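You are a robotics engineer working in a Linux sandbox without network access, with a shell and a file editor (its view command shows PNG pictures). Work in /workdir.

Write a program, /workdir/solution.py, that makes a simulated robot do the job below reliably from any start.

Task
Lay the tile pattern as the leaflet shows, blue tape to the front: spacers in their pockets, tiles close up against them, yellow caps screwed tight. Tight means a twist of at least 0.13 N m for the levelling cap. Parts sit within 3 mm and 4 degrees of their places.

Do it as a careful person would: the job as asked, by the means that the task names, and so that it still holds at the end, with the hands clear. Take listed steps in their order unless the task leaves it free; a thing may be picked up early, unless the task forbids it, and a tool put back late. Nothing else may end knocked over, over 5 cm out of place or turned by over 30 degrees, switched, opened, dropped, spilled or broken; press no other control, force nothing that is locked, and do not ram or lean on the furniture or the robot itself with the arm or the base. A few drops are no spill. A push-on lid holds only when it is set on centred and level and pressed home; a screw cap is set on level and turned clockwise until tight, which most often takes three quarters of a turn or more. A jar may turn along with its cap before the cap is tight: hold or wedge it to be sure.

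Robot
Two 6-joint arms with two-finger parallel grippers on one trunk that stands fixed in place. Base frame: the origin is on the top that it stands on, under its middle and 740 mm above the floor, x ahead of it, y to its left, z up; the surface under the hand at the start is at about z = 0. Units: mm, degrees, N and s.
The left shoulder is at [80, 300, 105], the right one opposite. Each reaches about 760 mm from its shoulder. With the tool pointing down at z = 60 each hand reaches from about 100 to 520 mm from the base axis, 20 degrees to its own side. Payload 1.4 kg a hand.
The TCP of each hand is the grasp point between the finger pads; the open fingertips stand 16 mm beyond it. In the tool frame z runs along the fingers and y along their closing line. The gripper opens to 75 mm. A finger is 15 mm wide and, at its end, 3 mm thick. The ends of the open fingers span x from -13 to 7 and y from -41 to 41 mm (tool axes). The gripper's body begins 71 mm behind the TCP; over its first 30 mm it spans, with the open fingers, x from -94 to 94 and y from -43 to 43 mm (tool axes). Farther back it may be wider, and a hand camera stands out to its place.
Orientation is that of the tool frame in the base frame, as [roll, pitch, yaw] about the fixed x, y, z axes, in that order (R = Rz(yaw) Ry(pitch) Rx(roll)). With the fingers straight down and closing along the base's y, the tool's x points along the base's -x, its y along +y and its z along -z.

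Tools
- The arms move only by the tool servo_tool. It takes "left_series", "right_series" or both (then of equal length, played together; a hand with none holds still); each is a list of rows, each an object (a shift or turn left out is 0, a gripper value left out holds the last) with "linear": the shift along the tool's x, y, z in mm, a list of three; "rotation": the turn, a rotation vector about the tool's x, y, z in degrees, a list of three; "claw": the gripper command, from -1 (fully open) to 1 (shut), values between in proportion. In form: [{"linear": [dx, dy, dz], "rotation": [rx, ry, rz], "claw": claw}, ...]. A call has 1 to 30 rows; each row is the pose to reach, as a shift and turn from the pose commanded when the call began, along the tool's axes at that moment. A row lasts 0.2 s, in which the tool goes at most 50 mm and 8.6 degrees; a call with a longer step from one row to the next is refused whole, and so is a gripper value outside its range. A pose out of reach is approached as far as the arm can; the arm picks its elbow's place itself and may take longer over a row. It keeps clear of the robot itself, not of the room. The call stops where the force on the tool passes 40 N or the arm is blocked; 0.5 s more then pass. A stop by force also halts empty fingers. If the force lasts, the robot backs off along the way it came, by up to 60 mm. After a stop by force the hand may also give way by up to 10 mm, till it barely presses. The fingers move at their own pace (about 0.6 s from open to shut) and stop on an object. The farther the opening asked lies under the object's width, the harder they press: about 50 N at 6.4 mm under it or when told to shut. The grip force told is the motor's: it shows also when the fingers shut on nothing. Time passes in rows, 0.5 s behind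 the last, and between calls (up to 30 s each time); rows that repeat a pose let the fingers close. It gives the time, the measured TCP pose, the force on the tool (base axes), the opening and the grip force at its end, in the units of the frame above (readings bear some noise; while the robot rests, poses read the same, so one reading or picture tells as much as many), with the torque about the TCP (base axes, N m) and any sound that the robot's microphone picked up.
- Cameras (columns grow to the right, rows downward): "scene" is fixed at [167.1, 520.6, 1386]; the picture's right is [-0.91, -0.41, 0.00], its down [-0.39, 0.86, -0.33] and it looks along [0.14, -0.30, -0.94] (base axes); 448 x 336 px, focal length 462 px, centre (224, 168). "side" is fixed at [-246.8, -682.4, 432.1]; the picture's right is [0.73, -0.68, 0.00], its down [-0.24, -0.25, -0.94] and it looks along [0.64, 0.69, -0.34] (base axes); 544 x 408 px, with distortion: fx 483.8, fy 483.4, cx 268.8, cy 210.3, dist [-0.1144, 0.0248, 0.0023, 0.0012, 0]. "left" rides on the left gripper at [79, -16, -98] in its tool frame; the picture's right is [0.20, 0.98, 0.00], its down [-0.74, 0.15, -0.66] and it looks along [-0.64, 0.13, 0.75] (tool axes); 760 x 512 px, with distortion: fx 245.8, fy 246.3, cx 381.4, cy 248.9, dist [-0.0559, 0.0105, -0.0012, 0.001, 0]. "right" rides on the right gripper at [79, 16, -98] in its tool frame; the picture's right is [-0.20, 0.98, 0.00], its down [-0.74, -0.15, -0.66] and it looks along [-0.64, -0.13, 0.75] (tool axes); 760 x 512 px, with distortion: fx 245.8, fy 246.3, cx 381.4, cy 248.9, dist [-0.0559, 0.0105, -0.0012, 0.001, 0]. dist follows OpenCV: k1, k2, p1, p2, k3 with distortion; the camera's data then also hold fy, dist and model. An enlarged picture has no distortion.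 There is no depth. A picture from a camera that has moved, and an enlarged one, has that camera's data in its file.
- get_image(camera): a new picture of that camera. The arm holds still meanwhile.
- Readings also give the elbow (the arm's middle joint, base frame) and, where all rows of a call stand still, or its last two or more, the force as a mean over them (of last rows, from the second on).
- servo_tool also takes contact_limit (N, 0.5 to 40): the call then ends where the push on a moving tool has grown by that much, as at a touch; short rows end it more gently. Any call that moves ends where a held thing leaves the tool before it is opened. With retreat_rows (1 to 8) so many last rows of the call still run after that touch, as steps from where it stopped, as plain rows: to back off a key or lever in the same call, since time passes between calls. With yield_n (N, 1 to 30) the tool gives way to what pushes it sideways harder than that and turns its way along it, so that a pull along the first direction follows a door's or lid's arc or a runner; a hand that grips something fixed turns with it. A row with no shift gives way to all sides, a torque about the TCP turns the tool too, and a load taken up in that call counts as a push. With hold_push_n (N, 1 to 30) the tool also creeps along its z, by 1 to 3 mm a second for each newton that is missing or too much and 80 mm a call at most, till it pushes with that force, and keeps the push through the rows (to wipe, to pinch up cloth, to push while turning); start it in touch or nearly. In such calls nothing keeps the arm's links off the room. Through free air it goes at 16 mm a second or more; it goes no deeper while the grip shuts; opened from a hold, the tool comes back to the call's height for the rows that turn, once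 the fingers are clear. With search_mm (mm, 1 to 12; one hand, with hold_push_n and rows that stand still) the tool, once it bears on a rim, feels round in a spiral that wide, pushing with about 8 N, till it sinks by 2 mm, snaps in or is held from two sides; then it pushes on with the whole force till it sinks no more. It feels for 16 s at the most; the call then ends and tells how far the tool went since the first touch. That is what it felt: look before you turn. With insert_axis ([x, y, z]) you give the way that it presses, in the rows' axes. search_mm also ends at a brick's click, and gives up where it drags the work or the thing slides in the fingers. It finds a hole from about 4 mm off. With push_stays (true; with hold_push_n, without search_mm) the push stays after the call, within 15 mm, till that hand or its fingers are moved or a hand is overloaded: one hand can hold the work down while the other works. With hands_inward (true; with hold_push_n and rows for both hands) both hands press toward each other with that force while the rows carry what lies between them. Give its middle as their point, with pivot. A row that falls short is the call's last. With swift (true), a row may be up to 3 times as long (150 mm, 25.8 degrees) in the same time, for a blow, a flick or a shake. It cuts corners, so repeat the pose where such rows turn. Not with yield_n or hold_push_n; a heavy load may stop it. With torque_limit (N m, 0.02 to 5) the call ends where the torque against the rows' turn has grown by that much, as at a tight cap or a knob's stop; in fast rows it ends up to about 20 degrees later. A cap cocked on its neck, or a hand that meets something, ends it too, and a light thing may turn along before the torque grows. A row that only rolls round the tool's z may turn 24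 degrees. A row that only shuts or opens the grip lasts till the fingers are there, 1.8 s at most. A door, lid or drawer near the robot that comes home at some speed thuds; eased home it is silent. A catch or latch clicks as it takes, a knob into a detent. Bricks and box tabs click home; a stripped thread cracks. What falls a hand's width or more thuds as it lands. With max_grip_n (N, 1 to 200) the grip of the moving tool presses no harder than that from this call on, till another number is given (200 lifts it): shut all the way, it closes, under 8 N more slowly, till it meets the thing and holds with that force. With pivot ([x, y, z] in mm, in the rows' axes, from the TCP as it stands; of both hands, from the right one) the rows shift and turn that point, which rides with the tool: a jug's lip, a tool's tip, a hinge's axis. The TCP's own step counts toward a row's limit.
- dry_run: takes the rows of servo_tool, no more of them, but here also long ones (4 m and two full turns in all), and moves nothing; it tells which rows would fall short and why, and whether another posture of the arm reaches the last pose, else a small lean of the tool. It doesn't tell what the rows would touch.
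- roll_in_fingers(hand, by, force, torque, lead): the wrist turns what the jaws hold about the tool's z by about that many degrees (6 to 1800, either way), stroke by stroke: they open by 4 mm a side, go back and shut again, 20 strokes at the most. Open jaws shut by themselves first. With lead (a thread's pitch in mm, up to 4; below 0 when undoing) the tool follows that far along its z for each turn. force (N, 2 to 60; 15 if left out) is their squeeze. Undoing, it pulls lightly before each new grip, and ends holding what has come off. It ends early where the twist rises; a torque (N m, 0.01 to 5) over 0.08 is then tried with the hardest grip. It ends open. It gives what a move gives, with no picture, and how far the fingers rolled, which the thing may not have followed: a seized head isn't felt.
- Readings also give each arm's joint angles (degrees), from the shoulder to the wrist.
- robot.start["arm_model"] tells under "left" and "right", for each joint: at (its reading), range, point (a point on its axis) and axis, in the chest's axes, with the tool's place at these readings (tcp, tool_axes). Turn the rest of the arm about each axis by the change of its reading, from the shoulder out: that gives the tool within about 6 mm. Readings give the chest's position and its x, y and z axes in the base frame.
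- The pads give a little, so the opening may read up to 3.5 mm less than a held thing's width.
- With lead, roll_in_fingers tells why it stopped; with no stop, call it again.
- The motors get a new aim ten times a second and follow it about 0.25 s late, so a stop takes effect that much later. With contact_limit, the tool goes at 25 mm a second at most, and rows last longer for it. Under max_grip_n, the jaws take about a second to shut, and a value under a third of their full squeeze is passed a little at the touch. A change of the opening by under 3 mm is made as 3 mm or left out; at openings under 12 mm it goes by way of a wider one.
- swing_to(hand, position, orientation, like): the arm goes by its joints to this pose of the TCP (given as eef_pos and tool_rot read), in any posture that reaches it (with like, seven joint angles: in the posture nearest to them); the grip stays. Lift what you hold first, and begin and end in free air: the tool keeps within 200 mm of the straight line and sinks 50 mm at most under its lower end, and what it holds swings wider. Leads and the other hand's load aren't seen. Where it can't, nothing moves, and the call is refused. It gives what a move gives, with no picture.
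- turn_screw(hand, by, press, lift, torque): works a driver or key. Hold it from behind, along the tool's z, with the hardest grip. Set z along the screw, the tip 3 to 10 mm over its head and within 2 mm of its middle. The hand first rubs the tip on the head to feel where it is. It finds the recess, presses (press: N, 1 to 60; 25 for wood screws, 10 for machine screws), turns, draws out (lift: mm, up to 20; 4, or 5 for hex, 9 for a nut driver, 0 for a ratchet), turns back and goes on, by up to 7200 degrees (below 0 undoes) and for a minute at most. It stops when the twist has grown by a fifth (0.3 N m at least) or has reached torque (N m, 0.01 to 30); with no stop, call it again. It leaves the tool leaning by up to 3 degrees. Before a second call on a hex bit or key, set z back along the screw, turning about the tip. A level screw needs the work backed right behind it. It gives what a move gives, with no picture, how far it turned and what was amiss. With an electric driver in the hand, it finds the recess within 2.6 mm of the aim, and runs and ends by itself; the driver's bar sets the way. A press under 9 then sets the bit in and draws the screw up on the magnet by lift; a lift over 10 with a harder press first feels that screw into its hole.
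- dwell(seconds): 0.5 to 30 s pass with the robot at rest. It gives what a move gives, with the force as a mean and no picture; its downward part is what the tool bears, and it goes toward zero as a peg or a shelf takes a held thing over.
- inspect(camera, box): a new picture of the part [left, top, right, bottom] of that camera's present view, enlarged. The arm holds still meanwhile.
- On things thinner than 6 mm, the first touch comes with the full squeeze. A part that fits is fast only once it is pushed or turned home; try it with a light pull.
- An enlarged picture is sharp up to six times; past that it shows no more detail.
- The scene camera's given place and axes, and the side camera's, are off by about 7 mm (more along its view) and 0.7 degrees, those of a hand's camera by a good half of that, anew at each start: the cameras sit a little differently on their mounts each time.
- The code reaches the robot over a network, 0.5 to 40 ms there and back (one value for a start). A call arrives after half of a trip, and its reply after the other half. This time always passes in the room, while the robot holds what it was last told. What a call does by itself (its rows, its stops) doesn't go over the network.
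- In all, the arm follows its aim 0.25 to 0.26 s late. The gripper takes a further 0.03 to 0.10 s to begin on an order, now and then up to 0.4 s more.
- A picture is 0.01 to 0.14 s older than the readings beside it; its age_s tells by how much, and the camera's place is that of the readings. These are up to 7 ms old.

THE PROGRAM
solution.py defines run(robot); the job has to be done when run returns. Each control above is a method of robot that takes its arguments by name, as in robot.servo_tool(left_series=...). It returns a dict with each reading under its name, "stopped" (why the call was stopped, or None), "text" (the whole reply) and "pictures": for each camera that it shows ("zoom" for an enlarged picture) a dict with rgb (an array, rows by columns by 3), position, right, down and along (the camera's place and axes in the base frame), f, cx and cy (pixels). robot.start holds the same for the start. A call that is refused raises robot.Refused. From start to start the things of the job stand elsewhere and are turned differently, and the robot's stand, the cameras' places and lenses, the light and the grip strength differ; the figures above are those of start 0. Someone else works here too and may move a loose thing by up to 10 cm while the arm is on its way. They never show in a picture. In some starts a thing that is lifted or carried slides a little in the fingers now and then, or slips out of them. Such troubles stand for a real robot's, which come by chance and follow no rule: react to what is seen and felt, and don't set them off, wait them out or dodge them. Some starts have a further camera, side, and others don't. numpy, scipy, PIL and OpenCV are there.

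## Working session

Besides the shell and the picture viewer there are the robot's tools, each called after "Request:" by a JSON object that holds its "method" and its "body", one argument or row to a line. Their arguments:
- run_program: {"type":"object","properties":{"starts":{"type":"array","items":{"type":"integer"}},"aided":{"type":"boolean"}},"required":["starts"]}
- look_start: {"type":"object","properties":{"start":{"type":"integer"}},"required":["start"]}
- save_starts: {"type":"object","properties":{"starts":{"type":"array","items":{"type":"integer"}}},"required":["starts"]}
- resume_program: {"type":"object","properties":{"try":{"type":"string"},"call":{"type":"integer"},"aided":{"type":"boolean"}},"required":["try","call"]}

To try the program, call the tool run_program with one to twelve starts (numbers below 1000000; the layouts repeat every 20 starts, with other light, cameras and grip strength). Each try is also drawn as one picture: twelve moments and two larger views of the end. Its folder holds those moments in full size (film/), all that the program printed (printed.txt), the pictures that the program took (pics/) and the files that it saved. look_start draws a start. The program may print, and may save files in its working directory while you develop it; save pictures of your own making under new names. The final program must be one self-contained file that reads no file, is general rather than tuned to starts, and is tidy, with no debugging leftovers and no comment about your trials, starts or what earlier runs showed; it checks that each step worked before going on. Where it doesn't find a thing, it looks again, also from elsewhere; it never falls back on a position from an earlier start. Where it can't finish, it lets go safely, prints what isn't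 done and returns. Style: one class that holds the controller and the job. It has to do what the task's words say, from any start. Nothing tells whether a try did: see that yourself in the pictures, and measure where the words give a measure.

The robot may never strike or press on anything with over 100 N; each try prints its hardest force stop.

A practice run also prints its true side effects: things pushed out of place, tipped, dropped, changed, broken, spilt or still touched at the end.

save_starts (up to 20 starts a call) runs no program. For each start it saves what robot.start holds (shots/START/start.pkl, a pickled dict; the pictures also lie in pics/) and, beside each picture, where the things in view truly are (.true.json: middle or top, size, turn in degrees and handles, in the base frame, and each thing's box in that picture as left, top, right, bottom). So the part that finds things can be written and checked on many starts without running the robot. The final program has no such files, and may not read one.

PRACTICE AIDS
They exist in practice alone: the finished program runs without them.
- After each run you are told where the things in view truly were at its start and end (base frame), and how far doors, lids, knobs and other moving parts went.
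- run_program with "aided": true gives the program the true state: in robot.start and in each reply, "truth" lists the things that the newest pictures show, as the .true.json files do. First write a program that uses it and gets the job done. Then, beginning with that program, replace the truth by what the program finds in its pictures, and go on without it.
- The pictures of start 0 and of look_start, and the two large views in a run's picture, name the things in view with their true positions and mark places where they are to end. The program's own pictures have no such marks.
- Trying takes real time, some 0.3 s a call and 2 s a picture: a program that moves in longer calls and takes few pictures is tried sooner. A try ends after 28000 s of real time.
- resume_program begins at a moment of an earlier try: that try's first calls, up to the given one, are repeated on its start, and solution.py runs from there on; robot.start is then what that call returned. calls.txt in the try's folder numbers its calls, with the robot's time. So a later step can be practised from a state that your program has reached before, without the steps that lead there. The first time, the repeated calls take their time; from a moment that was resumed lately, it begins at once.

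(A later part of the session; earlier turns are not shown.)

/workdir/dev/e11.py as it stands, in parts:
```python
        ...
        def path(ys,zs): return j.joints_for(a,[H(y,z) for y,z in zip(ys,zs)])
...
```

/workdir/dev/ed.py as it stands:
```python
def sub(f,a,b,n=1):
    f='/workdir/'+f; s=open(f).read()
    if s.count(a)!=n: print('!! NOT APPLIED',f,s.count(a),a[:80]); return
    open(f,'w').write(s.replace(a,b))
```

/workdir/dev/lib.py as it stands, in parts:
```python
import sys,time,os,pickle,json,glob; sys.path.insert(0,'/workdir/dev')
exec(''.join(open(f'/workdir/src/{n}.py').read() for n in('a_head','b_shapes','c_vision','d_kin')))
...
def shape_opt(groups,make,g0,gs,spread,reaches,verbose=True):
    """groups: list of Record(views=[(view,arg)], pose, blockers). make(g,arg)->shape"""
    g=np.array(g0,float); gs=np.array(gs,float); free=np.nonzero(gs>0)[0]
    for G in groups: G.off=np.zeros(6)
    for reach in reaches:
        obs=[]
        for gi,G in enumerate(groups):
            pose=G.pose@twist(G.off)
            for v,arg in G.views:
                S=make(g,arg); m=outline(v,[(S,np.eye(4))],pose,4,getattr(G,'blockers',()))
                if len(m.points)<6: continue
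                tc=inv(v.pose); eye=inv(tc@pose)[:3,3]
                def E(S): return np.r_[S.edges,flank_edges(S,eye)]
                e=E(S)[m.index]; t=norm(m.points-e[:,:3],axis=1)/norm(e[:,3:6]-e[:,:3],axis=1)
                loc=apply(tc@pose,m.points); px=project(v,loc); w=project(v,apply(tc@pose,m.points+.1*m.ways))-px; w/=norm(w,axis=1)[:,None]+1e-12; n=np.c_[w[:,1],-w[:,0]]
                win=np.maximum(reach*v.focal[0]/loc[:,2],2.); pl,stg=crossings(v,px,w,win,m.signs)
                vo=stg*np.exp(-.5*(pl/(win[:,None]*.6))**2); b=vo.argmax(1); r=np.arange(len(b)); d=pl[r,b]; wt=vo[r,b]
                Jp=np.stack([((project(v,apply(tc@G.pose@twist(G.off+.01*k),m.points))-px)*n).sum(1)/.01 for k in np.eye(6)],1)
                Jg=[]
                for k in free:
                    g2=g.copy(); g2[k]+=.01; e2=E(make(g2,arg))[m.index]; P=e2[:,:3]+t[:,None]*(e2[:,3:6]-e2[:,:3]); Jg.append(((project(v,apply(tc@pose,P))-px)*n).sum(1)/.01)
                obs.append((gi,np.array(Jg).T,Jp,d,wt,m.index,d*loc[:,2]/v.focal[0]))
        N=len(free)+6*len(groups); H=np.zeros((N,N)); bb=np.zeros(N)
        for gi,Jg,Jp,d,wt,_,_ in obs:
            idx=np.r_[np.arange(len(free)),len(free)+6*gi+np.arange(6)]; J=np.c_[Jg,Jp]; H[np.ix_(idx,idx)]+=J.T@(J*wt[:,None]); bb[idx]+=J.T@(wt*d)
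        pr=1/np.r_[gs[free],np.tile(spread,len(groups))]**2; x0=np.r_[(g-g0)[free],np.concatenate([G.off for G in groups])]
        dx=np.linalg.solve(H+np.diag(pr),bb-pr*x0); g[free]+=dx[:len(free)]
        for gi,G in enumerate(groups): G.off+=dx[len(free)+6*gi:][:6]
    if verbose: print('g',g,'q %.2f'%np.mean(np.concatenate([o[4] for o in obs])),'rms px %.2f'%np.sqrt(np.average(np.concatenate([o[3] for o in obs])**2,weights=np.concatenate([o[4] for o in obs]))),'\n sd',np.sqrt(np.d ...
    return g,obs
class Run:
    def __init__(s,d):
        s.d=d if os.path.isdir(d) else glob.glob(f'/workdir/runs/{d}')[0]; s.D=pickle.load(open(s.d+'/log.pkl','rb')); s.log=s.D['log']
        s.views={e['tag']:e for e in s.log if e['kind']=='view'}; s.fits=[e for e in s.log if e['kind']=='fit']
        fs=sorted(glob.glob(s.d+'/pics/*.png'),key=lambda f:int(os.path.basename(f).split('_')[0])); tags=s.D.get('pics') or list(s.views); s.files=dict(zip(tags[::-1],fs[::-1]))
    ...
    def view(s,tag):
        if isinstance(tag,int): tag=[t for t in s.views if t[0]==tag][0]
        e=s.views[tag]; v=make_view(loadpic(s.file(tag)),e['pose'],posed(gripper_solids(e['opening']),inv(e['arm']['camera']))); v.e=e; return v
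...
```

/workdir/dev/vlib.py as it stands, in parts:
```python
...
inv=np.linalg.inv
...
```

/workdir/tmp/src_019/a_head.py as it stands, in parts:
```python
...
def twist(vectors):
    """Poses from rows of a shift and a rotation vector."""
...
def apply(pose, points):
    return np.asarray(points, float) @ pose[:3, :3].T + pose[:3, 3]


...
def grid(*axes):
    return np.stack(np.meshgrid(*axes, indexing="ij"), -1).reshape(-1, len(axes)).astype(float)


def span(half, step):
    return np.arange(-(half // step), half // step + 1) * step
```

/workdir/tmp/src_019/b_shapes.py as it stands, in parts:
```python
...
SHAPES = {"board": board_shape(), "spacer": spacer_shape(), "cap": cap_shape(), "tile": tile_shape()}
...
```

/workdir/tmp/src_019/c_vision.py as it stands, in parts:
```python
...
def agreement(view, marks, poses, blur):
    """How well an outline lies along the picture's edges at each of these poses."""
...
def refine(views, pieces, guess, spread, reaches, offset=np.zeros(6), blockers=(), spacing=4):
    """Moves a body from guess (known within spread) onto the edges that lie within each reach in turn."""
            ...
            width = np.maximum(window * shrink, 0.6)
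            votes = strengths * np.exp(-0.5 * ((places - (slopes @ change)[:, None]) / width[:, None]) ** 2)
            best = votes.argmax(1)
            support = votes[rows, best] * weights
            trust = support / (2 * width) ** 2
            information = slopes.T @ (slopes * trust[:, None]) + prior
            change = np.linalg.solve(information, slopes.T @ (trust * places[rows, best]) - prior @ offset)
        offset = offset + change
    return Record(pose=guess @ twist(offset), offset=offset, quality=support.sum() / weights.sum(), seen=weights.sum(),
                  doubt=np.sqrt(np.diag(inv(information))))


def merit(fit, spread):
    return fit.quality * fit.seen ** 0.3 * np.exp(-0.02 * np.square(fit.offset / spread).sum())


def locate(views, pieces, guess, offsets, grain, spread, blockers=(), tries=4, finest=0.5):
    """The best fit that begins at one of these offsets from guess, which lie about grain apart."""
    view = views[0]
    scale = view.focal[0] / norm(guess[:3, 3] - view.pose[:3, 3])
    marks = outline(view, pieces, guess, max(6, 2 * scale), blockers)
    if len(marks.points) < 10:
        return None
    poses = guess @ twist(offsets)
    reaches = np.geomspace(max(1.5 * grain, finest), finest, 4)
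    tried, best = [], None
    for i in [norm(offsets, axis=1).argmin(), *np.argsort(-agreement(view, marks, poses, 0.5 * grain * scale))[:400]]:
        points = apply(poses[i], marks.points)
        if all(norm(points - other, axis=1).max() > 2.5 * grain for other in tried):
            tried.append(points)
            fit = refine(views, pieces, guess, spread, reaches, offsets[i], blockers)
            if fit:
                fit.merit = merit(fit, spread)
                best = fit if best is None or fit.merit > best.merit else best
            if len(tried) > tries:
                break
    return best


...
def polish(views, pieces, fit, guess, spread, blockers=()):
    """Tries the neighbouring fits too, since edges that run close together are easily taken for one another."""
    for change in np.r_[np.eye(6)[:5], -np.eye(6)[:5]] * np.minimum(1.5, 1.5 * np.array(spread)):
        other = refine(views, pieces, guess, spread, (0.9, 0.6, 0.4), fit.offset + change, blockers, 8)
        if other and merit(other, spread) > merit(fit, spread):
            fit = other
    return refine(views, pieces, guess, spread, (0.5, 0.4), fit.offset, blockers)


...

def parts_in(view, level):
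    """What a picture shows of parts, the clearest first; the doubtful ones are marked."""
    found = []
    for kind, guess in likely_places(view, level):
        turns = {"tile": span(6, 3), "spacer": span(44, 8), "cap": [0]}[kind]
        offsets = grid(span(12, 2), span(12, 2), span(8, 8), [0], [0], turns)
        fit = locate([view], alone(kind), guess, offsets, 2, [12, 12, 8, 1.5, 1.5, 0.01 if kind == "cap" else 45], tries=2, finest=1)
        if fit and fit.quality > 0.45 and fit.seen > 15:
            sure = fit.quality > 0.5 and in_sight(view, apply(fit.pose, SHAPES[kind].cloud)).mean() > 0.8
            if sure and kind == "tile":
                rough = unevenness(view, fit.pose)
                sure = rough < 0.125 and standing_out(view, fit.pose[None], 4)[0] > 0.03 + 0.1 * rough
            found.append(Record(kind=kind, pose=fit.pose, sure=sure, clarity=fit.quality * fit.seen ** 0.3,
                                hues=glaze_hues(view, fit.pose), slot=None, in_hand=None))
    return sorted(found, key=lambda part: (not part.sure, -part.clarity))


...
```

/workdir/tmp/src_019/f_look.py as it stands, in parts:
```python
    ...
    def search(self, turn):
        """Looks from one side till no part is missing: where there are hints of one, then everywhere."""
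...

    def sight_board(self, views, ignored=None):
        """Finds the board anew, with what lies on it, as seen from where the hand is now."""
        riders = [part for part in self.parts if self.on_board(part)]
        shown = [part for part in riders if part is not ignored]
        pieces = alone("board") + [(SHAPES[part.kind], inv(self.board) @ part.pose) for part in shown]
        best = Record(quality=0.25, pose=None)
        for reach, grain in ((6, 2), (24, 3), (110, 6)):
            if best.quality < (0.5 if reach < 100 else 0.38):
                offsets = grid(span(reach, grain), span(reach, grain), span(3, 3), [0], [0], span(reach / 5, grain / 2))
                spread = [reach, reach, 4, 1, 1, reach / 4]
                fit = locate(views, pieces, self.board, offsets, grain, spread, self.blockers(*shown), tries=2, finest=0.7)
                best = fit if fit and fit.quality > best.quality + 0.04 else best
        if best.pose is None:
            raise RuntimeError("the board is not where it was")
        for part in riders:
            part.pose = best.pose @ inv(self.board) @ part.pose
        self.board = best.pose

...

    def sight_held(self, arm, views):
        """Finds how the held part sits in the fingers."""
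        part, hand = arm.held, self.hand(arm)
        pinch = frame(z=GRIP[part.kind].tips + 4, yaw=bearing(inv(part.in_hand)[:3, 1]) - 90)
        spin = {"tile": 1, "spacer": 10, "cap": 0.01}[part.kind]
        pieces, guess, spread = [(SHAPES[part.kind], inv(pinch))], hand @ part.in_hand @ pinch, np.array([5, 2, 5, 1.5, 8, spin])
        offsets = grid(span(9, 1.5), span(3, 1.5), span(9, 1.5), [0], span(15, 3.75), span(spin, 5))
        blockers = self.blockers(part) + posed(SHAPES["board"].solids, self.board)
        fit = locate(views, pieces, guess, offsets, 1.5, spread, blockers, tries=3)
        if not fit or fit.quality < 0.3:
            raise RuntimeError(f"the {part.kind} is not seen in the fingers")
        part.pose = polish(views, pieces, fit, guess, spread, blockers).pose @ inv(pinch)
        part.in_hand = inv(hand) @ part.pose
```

View /workdir/tmp/a.png

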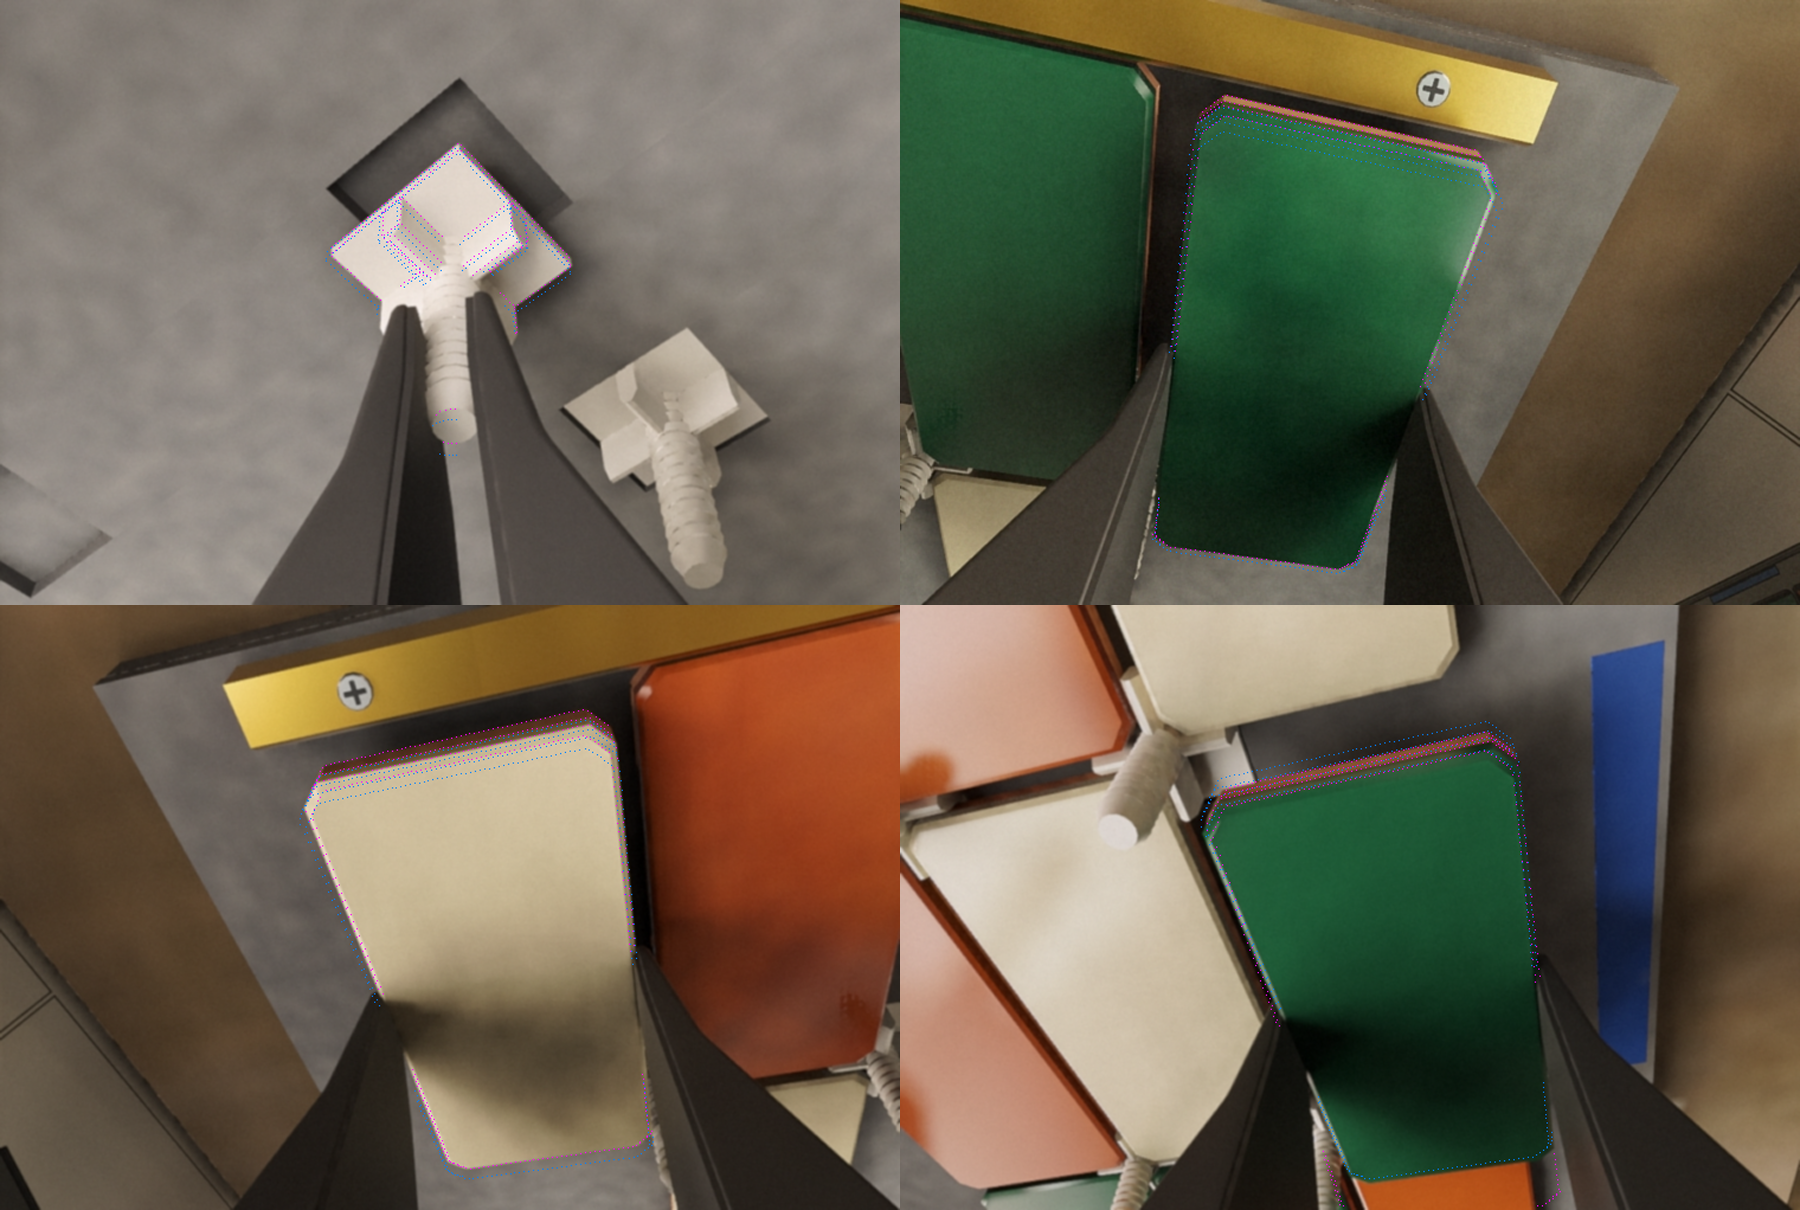

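```bash
cd /workdir && cat > dev/t.py <<'P'
import sys; sys.path.insert(0,'/workdir/dev')
from lib import *
r=Run('019_start100')
for e in r.fits:
    if e['by']=='sight_held' and e['tags'][0][0] in (377,):
        v=r.view(e['tags'][0]); P=[(SHAPES[n],T) for n,T in e['pieces']]
        offsets = grid(span(9, 1.5), span(3, 1.5), span(9, 1.5), [0], span(15, 3.75), [0])
        for name,off,gr,tries in (('more',offsets,1.5,12),('fine',grid(span(6,1),span(2,1),np.arange(-7,2.1,1),[0],span(12,1.5),[0]),1,3),('fine',grid(span(6,1),span(2,1),np.arange(-7,2.1,1),[0],span(12,1.5),[0]),1,6)):
            t=time.time(); f=locate([v],P,e['guess'],off,gr,e['spread'],e['blockers'],tries=tries); g=polish([v],P,f,e['guess'],e['spread'],e['blockers'])
            print(name,tries,'q%.2f'%f.quality,f.offset,'pol q%.2f'%g.quality,g.offset,'%.1fs'%(time.time()-t))
P
python3 dev/t.py
```

```text
more 12 q0.66 [ 1.66  0.12  0.06 -0.19  0.02  0.21] pol q0.65 [ 1.59  0.12  0.17 -0.19  0.1   0.23] 1.4s
fine 3 q0.66 [ 1.58  0.11  0.18 -0.19  0.11  0.22] pol q0.65 [ 1.58  0.12  0.18 -0.19  0.11  0.23] 0.8s
fine 6 q0.66 [ 1.59  0.12  0.16 -0.18  0.09  0.23] pol q0.65 [ 1.58  0.11  0.17 -0.19  0.1   0.23] 1.0s
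```

```bash
cd /workdir && python3 - <<'P'
import sys; sys.path.insert(0,'/workdir/dev')
from ed import sub
sub('src/c_vision.py','''    tried, best = [], None
    for i in [norm(offsets, axis=1).argmin(), *np.argsort(-agreement(view, marks, poses, 0.5 * grain * scale))[:400]]:
        points = apply(poses[i], marks.points)
        if all(norm(points - other, axis=1).max() > 2.5 * grain for other in tried):
            tried.append(points)
            fit = refine(views, pieces, guess, spread, reaches, offsets[i], blockers)
            if fit:
                fit.merit = merit(fit, spread)
                best = fit if best is None or fit.merit > best.merit else best
            if len(tried) > tries:
                break
    return best
''','''    starts, tried = [np.zeros(6)], []
    for i in np.argsort(-agreement(view, marks, poses, 0.5 * grain * scale))[:400]:
        points = apply(poses[i], marks.points)
        if len(tried) < tries and all(norm(points - other, axis=1).max() > 2.5 * grain for other in tried):
            tried.append(points)
            starts.append(offsets[i])
    fits = [fit for fit in (refine(views, pieces, guess, spread, reaches, start, blockers) for start in starts) if fit]
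    return max(fits, key=lambda fit: fit.merit, default=None)
''')
sub('src/c_vision.py','''    return Record(pose=guess @ twist(offset), offset=offset, quality=support.sum() / weights.sum(), seen=weights.sum(),
                  doubt=np.sqrt(np.diag(inv(information))))


def merit(fit, spread):
    return fit.quality * fit.seen ** 0.3 * np.exp(-0.02 * np.square(fit.offset / spread).sum())
''','''    quality, seen = support.sum() / weights.sum(), weights.sum()
    return Record(pose=guess @ twist(offset), offset=offset, quality=quality, seen=seen, doubt=np.sqrt(np.diag(inv(information))),
                  merit=quality * seen ** 0.3 * np.exp(-0.02 * np.square(offset / spread).sum()))
''')
sub('src/c_vision.py','''        if other and merit(other, spread) > merit(fit, spread):
''','''        if other and other.merit > fit.merit:
''')
P
cat > dev/t.py <<'P'
import sys; sys.path.insert(0,'/workdir/dev')
from lib import *
for s in sys.argv[1:]:
  r=Run('019_start'+s); Q={}
  for e in r.fits:
    if e['by']=='sight_held':
        v=r.view(e['tags'][0]); P=[(SHAPES[n],T) for n,T in e['pieces']]; kind=e['pieces'][0][0]; spin=e['spread'][5]
        res=[]
        for off,gr,tries in ((grid(span(9,1.5),span(3,1.5),span(9,1.5),[0],span(15,3.75),span(spin,5)),1.5,3),(grid(span(6,1),span(2,1),np.arange(-8,3.1,1),[0],span(12,2),span(spin,5)),1,5)):
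            f=locate([v],P,e['guess'],off,gr,e['spread'],e['blockers'],tries=tries); res.append(polish([v],P,f,e['guess'],e['spread'],e['blockers']))
        Q.setdefault(kind,[]).append(res[1].quality)
        if max(norm(res[0].offset-res[1].offset),norm(res[1].offset-e['fit']['offset']))>1: print(s,e['tags'][0][0],kind,'log q%.2f'%e['fit']['quality'],e['fit']['offset'],*['\n      q%.2f %s'%(g.quality,g.offset) for g in res])
  print(s,{k:np.percentile(q,[0,50]) for k,q in Q.items()})
P
(python3 dev/t.py 100 101 111 > tmp/o1 &  python3 dev/t.py 103 109 > tmp/o2; wait); cat tmp/o1 tmp/o2
```

```text
100 377 tile log q0.53 [ 1.34  0.01  5.63 -0.88 -9.94  0.  ] 
      q0.65 [ 1.58  0.12  0.18 -0.18  0.11  0.23] 
      q0.65 [ 1.58  0.12  0.18 -0.19  0.11  0.23]
100 {'spacer': array([0.56, 0.66]), 'tile': array([0.65, 0.78]), 'cap': array([0.64, 0.79])}
101 {'spacer': array([0.62, 0.71]), 'tile': array([0.75, 0.8 ]), 'cap': array([0.77, 0.79])}
111 {'spacer': array([0.72, 0.73]), 'tile': array([0.66, 0.76]), 'cap': array([0.75, 0.76])}
103 161 spacer log q0.51 [-1.43 -0.15  0.21  0.33 -4.73  0.88] 
      q0.69 [ 0.76  0.2   0.16 -0.26 -0.18  0.23] 
      q0.69 [ 0.76  0.2   0.16 -0.26 -0.19  0.23]
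103 448 tile log q0.53 [ 0.19  0.19 -0.47  0.11 -0.36  0.18] 
      q0.85 [ 1.01  0.12 -0.78 -0.19  0.09  0.05] 
      q0.86 [ 1.01  0.12 -0.78 -0.19  0.09  0.05]
103 {'spacer': array([0.69, 0.73]), 'tile': array([0.71, 0.75]), 'cap': array([0.74, 0.75])}
109 {'spacer': array([0.71, 0.71]), 'tile': array([0.77, 0.83]), 'cap': array([0.73, 0.75])}
```

```bash
cd /workdir && python3 - <<'P'
import sys; sys.path.insert(0,'/workdir/dev')
from ed import sub
sub('src/c_vision.py','''    for change in np.r_[np.eye(6)[:5], -np.eye(6)[:5]] * np.minimum(1.5, 1.5 * np.array(spread)):
        other = refine(views, pieces, guess, spread, (0.9, 0.6, 0.4), fit.offset + change, blockers, 8)
        if other and other.merit > fit.merit:
            fit = other
    return refine(views, pieces, guess, spread, (0.5, 0.4), fit.offset, blockers)
''','''    offset, merit = fit.offset, 0
    for change in np.r_[np.zeros((1, 6)), np.eye(6)[:5], -np.eye(6)[:5]] * np.minimum(1.5, 1.5 * np.array(spread)):
        other = refine(views, pieces, guess, spread, (0.9, 0.6, 0.4), offset + change, blockers, 8)
        if other and other.merit > 1.08 * merit:
            offset, merit = other.offset, other.merit
    return refine(views, pieces, guess, spread, (0.5, 0.4), offset, blockers) or fit
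''')
sub('src/f_look.py','''span(3, 1.5), span(9, 1.5), [0], span(15, 3.75)''','''span(3, 1.5), np.arange(-9, 4, 1.5), [0], span(15, 3.75)''')
sub('src/f_look.py','''        fit = locate(views, pieces, guess, offsets, 1.5, spread, blockers, tries=3)''','''        fit = locate(views, pieces, guess, offsets, 1.5, spread, blockers)''')
P
cat > dev/stat.py <<'P'
import sys; sys.path.insert(0,'/workdir/dev')
from lib import *
import re,collections
for d in sorted(glob.glob('/workdir/runs/'+sys.argv[1])):
    r=Run(d); N=[e for e in r.log if e['kind']=='note']; print('==',d[-12:])
    Q=collections.defaultdict(list); cpu=collections.Counter()
    for e in r.fits:
        cpu[e['by']]+=e['cpu']
        if e['fit'] and e['by']!='parts_in' and not(e['by']=='sight_board' and e['grain']>2): Q[e['by'].replace('sight_','')[:5]+':'+e['pieces'][0][0][:3]].append(e['fit']['quality'])
    print('  q',' '.join('%s %.2f/%.2f'%(k,min(v),np.median(v)) for k,v in sorted(Q.items())),'| cpu %d'%sum(cpu.values()))
    print('  hues',' '.join('%.2f/%.2f'%tuple(p.hues) for p in sorted(r.D['parts'],key=lambda p:sum(p.hues)) if p.kind=='tile'))
    print('  lower calls',' '.join(re.search(r'calls (\d+)',e['text'])[1] for e in N if ' lower' in e['text']),'| surveys',sum(e['text'].startswith('survey') for e in N),'spins',sum(' spin' in e['text'] for e in N),'relays',sum('RELAY' in e['text'] for e in N))
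    print('  t',' '.join('%s%d'%(e['text'][6],e['t']) for e in N if e['text'].startswith('bring')))
P
python3 dev/stat.py '019_*'
```

```text
== 019_start100
  q board:boa 0.24/0.57 calib:boa 0.75/0.80 find_:oth 0.73/0.80 held:cap 0.68/0.83 held:spa 0.48/0.69 held:til 0.53/0.79 part:cap 0.72/0.77 part:spa 0.05/0.68 part:til 0.62/0.72 | cpu 143
  hues -0.30/-0.24 -0.30/-0.19 -0.30/-0.02 -0.00/0.02 0.01/0.04 0.01/0.04 0.02/0.32 0.02/0.32 0.20/0.31
  lower calls 1 1 1 3 1 1 1 1 1 1 1 1 1 1 1 1 1 1 1 1 1 1 1 1 | surveys 16 spins 34 relays 0
  t s127 s136 s164 s194 s221 g255 r289 c326 g362 c413 r475 r550 c602 c624 g662 g685 g713 c745 c911 c1067 c1222
== 019_start101
  q board:boa 0.25/0.57 calib:boa 0.72/0.83 find_:oth 0.74/0.82 held:cap 0.80/0.82 held:spa 0.63/0.72 held:til 0.76/0.81 part:cap 0.71/0.79 part:spa 0.66/0.77 part:til 0.51/0.79 | cpu 138
  hues -0.28/-0.05 -0.29/-0.03 -0.29/-0.01 -0.00/0.02 -0.00/0.04 -0.00/0.04 -0.00/0.34 0.03/0.35 0.04/0.36
  lower calls 1 1 3 3 1 1 1 1 1 1 1 1 1 1 1 1 1 1 1 1 1 1 1 1 1 | surveys 13 spins 32 relays 1
  t s131 s152 s174 s200 g229 r253 c285 c318 g359 r425 r457 r483 c543 g585 c641 c784 c927 c1081
== 019_start103
  q board:boa 0.23/0.56 calib:boa 0.71/0.81 find_:oth 0.52/0.52 held:cap 0.78/0.79 held:spa 0.51/0.75 held:til 0.53/0.75 part:cap 0.69/0.75 part:spa 0.65/0.75 part:til 0.50/0.73 | cpu 230
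  hues -0.29/-0.04 -0.29/-0.01 -0.28/0.00 -0.01/0.02 -0.01/0.02 -0.00/0.03 -0.00/0.35 -0.00/0.36 0.05/0.35
  lower calls 1 1 1 1 1 1 1 1 1 1 1 1 1 1 1 1 1 1 1 1 1 1 1 1 1 1 1 1 | surveys 67 spins 32 relays 4
  t s267 s293 s320 s350 s501 s526 g553 r586 c618 g650 c707 r764 r816 c855 g910 c951 c987 c1012 c1166 c1309 c1462
== 019_start109
  q board:boa 0.16/0.63 calib:boa 0.71/0.84 find_:oth 0.79/0.86 held:cap 0.77/0.79 held:spa 0.74/0.74 held:til 0.78/0.83 part:cap 0.76/0.80 part:spa 0.70/0.75 part:til 0.70/0.79 | cpu 170
  hues -0.30/-0.06 -0.31/-0.05 -0.31/0.00 -0.00/0.00 -0.00/0.02 -0.00/0.02 -0.00/0.29 -0.00/0.33 0.07/0.29
  lower calls 1 3 1 1 1 1 1 1 1 1 1 1 1 1 1 1 1 1 1 1 1 1 1 1 1 | surveys 43 spins 32 relays 1
  t s238 s262 s290 s315 g340 c372 r403 r434 c462 g535 r581 r664 c705 g746 c786 c933 c1108 c1263
== 019_start111
  q board:boa 0.28/0.58 calib:boa 0.74/0.82 find_:oth 0.57/0.68 held:cap 0.78/0.79 held:spa 0.73/0.75 held:til 0.67/0.76 part:cap 0.73/0.80 part:spa 0.02/0.78 part:til 0.54/0.75 | cpu 138
  hues -0.30/-0.26 -0.30/-0.16 -0.30/-0.01 -0.00/0.03 0.00/0.02 0.00/0.02 0.02/0.33 0.01/0.34 0.18/0.31
  lower calls 1 1 1 1 1 1 1 1 1 1 1 1 1 1 1 1 1 1 1 1 1 1 1 1 | surveys 13 spins 32 relays 0
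  t s129 s138 s164 s189 s216 g241 r274 c304 g337 c383 r433 r467 c501 g541 c583 c726 c880 c1036
```

```bash
cd /workdir; ls; wc -l src/*; ls dev; ls runs | tail -20
```

```text
__pycache__
dev
pics
runs
shots
solution.py
src
start0
tmp
  120 src/a_head.py
  144 src/b_shapes.py
  296 src/c_vision.py
  157 src/d_kin.py
  142 src/e_motion.py
  204 src/f_look.py
  101 src/g_plan.py
  296 src/h_work.py
    4 src/z_run.py
 1464 total
an2.py
build.sh
e1.py
e10.py
e11.py
e2.py
e3.py
e4.py
e5.py
e6.py
e7.py
e8.py
e9.py
ed.py
harness.py
kfit.py
kfit2.py
lib.py
mock.py
mont.py
plan.py
resume.sh
sh1.py
show.py
snd.py
stat.py
sv.py
sv2.py
sv3.py
sv4.py
t.py
v1.py
vlib.py
xlib.py
012_start3
012_start5
012_start9
013_start11
013_start3
013_start5
013_start9
014_start11
015_start0
015_start11
015_start5
016_start11
016_start5
017_start5
018_start5
019_start100
019_start101
019_start103
019_start109
019_start111
```

```bash
cd /workdir; cat src/a_head.py src/b_*.py
```

```text
"""Lays the tile pattern of the leaflet: spacers, three rows of tiles, levelling caps.

Each part is found by fitting its edges to the hand cameras' pictures. The arms are first calibrated
on the backer board; every grip and every placement is then steered by pictures taken close by.
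Units are mm and degrees. Poses are 4 x 4 matrices; a part's origin is the middle of its underside,
the board's is the middle of its face, with x along the tape and the tape on the side of -y.
"""
import itertools
from types import SimpleNamespace as Record

import cv2
import numpy as np
from numpy.linalg import inv, norm
from scipy.ndimage import gaussian_filter1d
from scipy.optimize import least_squares, linear_sum_assignment
from scipy.spatial import ConvexHull
from scipy.spatial.transform import Rotation

HANDS = ("left", "right")
SIDE = {"left": 1, "right": -1}
DOWN = np.diag([-1.0, 1.0, -1.0, 1.0])

# The kit.
PATTERN = {"middle": ("green", "cream", "red"), "back": ("green", "red", "cream"), "front": ("red", "green", "cream")}
ROW_AT = {"middle": 0, "back": 54, "front": -54}
COLUMN_AT = (-104, 0, 104)
POCKETS = [(u, v) for u in (-52, 52) for v in (-27, 27)]
POCKET_DEPTH = 4
BOARD_THICKNESS = 12
RACK_HEIGHT = 6
HEIGHT = {"spacer": 40, "tile": 9, "cap": 24}
CAP_SEAT = 10.1
CAP_PITCH = 2.5
CAP_TWIST = 0.17
STOCK = {"spacer": 4, "cap": 4, "green": 3, "red": 3, "cream": 3}

# Grips: the width between the fingers, the tips' height over the part's underside, the openings before and after,
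# the headings that the hand may have, and how many turns of the part look alike.
GRIP = {"spacer": Record(width=8, tips=22, wide=34, loose=24, headings=np.arange(0, 360, 15), alike=4),
        "tile": Record(width=50, tips=1.5, wide=75, loose=56, headings=np.array([0, 180]), alike=2),
        "cap": Record(width=25.5, tips=10.5, wide=52, loose=38, headings=np.arange(0, 360, 15), alike=24)}
LEANS = np.array([0, 4, 8, 12, 16, 20])

# The arms.
JOINTS = [0, 1, 3, 4, 5, 6]
FRICTION = np.array([0.15, 0.43, 0.25, 0.28, 0.28, 0.25])
BACKLASH = np.array([0.13, 0.05, 0.02, 0.02, 0.05, 0.04])
SWERVE = np.array([0.3, 0, 0, 0, 0.5, 0.5])
MID_POSTURE = np.array([0, 25, 80, 75, 90, 0])
MODEL_SPREAD = np.r_[[3] * 6, [1] * 6, [1.5] * 3, 3, 3, 3, 0.5, 0.5, 0.1, 1, 1, 1, 0.4, 0.4, 0.4]
FULL_OPENING = 75
FINGERTIP = 16
# A finger's cross-sections in the tool's frame: z, the x of its far edge, its thickness.
FINGER = np.array([(-75, -70, 29), (-52, -62, 29), (-10, -28, 7.2), (16, -5, 2.7)])
# The postures from which an arm looks at the board: turn, lean, roll, height, distance before the middle.
POSTURES = [(0, 8, 0, 125, 0), (50, 5, 8, 125, 0), (20, 3, 0, 70, 50), (100, 15, -6, 90, 30), (55, 22, -8, 70, 20),
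            (5, 25, 8, 110, 0), (-45, 5, -8, 80, 30), (-95, 10, 5, 100, 20)]


# Poses

def twist(vectors):
    """Poses from rows of a shift and a rotation vector."""
    vectors = np.asarray(vectors, float)
    flat = vectors.reshape(-1, 6)
    poses = np.tile(np.eye(4), (len(flat), 1, 1))
    poses[:, :3, :3] = Rotation.from_rotvec(flat[:, 3:], degrees=True).as_matrix()
    poses[:, :3, 3] = flat[:, :3]
    return poses.reshape(vectors.shape[:-1] + (4, 4))


def untwist(poses):
    return np.concatenate([poses[..., :3, 3], Rotation.from_matrix(poses[..., :3, :3]).as_rotvec(degrees=True)], -1)


def frame(x=0.0, y=0.0, z=0.0, yaw=0.0):
    return twist([x, y, z, 0, 0, yaw])


def pitched(angle):
    return twist([0, 0, 0, 0, angle, 0])


def apply(pose, points):
    return np.asarray(points, float) @ pose[:3, :3].T + pose[:3, 3]


def bearing(vector):
    return np.degrees(np.arctan2(vector[..., 1], vector[..., 0]))


def yaw_of(pose):
    return bearing(pose[..., :3, 0])


def tilt_of(pose):
    return np.degrees(np.arccos(np.clip(pose[2, 2], -1, 1)))


def wrap(angle, period=360):
    return (angle + period / 2) % period - period / 2


def levelled(pose, z=None, yaw=None):
    return frame(*pose[:2, 3], pose[2, 3] if z is None else z, yaw_of(pose) if yaw is None else yaw)


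def between(first, second, count):
    """Poses on the straight way from first to second, without the first."""
    return first @ twist(np.linspace(0, 1, count + 1)[1:, None] * untwist(inv(first) @ second))


def grid(*axes):
    return np.stack(np.meshgrid(*axes, indexing="ij"), -1).reshape(-1, len(axes)).astype(float)


def span(half, step):
    return np.arange(-(half // step), half // step + 1) * step


# Shapes: straight edges, the flanks of round bodies, and convex solids that hide what lies behind them

def solid(*rings, grow=-0.15):
    planes = np.unique(np.round(ConvexHull(np.concatenate(rings)).equations, 4), axis=0)
    planes[:, 3] -= grow
    return planes


def rectangle(a, b, z, x=0.0, y=0.0):
    return np.array([[x - a, y - b, z], [x + a, y - b, z], [x + a, y + b, z], [x - a, y + b, z]], float)


def octagon(a, b, cut, z):
    half = np.array([[-a + cut, -b], [a - cut, -b], [a, -b + cut], [a, b - cut]])
    return np.c_[np.r_[half, -half], np.full(8, z)]


def circle(radius, z, count=24):
    angles = np.arange(count) * 2 * np.pi / count
    return np.c_[radius * np.cos(angles), radius * np.sin(angles), np.full(count, z)]


def lines(starts, ends, weight=1.0, sign=0):
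    """Edges; sign is 1 if the picture is brighter to their left, -1 if darker, 0 if that is unknown."""
    return [np.r_[a, b, weight, sign] for a, b in zip(starts, ends)]


def loop(ring, weight=1.0, sign=0):
    return lines(ring, np.roll(ring, -1, 0), weight, sign)


def shape(edges, solids, flanks=()):
    cloud = [np.linspace(edge[:3], edge[3:6], int(norm(edge[3:6] - edge[:3]) / 7) + 1, endpoint=False) for edge in edges]
    return Record(edges=np.array(edges), solids=solids, flanks=flanks, cloud=np.concatenate(cloud))


def board_shape():
    a, b = 168, 115
    edges = loop(rectangle(a, b, 0), sign=1) + loop(rectangle(a, b, -BOARD_THICKNESS), 0.3)
    edges += loop(rectangle(50, 6, 0.2, y=-107), sign=-1)
    solids = [solid(rectangle(a, b, -POCKET_DEPTH - 0.1), rectangle(a, b, -BOARD_THICKNESS))]
    for x in (-161, 161):
        top, foot = rectangle(5, 90, 9.2, x), rectangle(5, 90, 0, x)
        edges += loop(top) + loop(foot, 0.7) + lines(top, foot)
        solids.append(solid(top, foot))
    for x, y in POCKETS:
        edges += loop(rectangle(12.5, 12.5, 0, x, y), sign=-1) + loop(rectangle(12.5, 12.5, -POCKET_DEPTH, x, y), 0.7)
    for low, high in ((-a, -64.5), (-39.5, 39.5), (64.5, a)):
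        solids.append(solid(*[rectangle((high - low) / 2, b, z, x=(low + high) / 2) for z in (0, -BOARD_THICKNESS)]))
    for low, high in ((-b, -39.5), (-14.5, 14.5), (39.5, b)):
        solids.append(solid(*[rectangle(a, (high - low) / 2, z, y=(low + high) / 2) for z in (0, -BOARD_THICKNESS)]))
    return shape(edges, solids)


def spacer_shape():
    top, foot = rectangle(12, 12, 3.9), rectangle(12, 12, 2.1)
    edges = loop(top) + loop(foot, 0.4) + loop(circle(2.75, 40, 12), 0.7)
    solids = [solid(top, foot), solid(circle(3.95, 3.9, 12), circle(3.95, 36.1, 12), circle(2.75, 40, 12))]
    for yaw in (0, 90):
        root, shoulder, crest = (apply(frame(yaw=yaw), rectangle(12, w, z)) for w, z in ((1.6, 3.9), (1.6, 10.7), (0.45, 12.45)))
        edges += loop(root, 0.6) + loop(shoulder, 0.6) + loop(crest, 0.6) + lines(root, shoulder)
        solids.append(solid(root, shoulder, crest))
    return shape(edges, solids, [(3.95, 12.5, 3.95, 36.1), (3.95, 36.1, 2.75, 40)])


def cap_shape():
    flange, waist, top = circle(19, 0), circle(12.55, 8), circle(12.55, 24)
    edges = loop(flange) + loop(waist, 0.5) + loop(top) + loop(circle(4.45, 24, 16))
    return shape(edges, [solid(flange, circle(19, 1), waist), solid(waist, top)], [(12.8, 8, 12.8, 23)])


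def tile_shape():
    foot, glaze, brow = (octagon(50, 25, 3.5, z) for z in (1.2, 4.8, 7.7))
    top = octagon(49.05, 24.05, 3.5, 9)
    return shape(loop(foot) + loop(glaze, 0.7) + loop(brow, 0.7) + loop(top, 0.7), [solid(foot, brow, top)])


def finger_shape(opening):
    """The dark outline of the two fingertips, in the tool's frame."""
    edges = []
    for side in (-1, 1):
        rim = np.array([[7, 7, -9.6], [6.6, 3.6, 11], [6.5, 2.65, 15.7], [5.5, 0.35, 16], [-4.8, 0.35, 16],
                        [-7.8, 0.35, 13], [-12.6, 0.3, 7.4], [-17.5, 0.3, 1.7]])
        rim[:, 1] = side * (rim[:, 1] + opening / 2)
        edges += lines(rim[:-1], rim[1:], sign=-side)
    return shape(edges, [])


def gripper_solids(opening):
    solids = [solid(rectangle(45, 70, -55, -37), rectangle(45, 70, -200, -37), grow=1)]
    for side in (-1, 1):
        rings = [rectangle((7 - far) / 2, thick / 2, z, (7 + far) / 2, side * (opening + thick) / 2) for z, far, thick in FINGER]
        solids += [solid(a, b, grow=1) for a, b in zip(rings, rings[1:])]
    return solids


def in_the_way(hands, opening, points, margin):
    """For each pose of the hand, whether one of the points is this near to the gripper or between its fingers."""
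    x, y, z = ((points - hands[:, None, :3, 3]) @ hands[:, :3, :3]).transpose(2, 0, 1)
    far, thick = (np.interp(z, FINGER[:, 0], column) for column in FINGER.T[1:])
    fingers = (z < FINGERTIP + margin) & (far - margin < x) & (x < 7 + margin) & (np.abs(y) < opening / 2 + thick + margin)
    return (fingers | (z < margin - 71) & (np.abs(x) < 100) & (np.abs(y) < 75)).any(1)


def grips_on(kind):
    """The hand's poses in a part's frame, by heading and lean."""
    grip = GRIP[kind]
    turns, leans = twist(np.outer(grip.headings, np.eye(6)[5])), twist(np.outer(-LEANS, np.eye(6)[4]))
    return turns[:, None] @ frame(x=-6, z=grip.tips) @ leans @ DOWN @ frame(x=-7, z=-FINGERTIP)


SHAPES = {"board": board_shape(), "spacer": spacer_shape(), "cap": cap_shape(), "tile": tile_shape()}


def posed(solids, pose):
    back = inv(pose)
    return [planes @ back for planes in solids]


def flank_edges(body, eye):
    """The lines along which the eye sees the round parts of a body end."""
    edges = []
    for r0, z0, r1, z1 in body.flanks:
        cosine = (r0 + (r1 - r0) * (eye[2] - z0) / (z1 - z0)) / max(norm(eye[:2]), 1e-6)
        if abs(cosine) < 1:
            angles = np.arctan2(eye[1], eye[0]) + np.array([-1, 1]) * np.arccos(cosine)
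            rays = np.c_[np.cos(angles), np.sin(angles), [0, 0]]
            edges += lines(r0 * rays + [0, 0, z0], r1 * rays + [0, 0, z1])
    return np.array(edges).reshape(-1, 8)


def hidden(eye, points, solids):
    result = np.zeros(len(points), bool)
    for planes in solids:
        start = planes[:, :3] @ eye + planes[:, 3]
        end = points @ planes[:, :3].T + planes[:, 3]
        with np.errstate(divide="ignore", invalid="ignore"):
            crossing = start / (start - end)
        enters = np.where((start > 0) & (end <= 0), crossing, 0).max(1)
        leaves = np.where((start <= 0) & (end > 0), crossing, 1).min(1)
        result |= (enters < leaves) & ~((start > 0) & (end > 0)).any(1)
    return result
```

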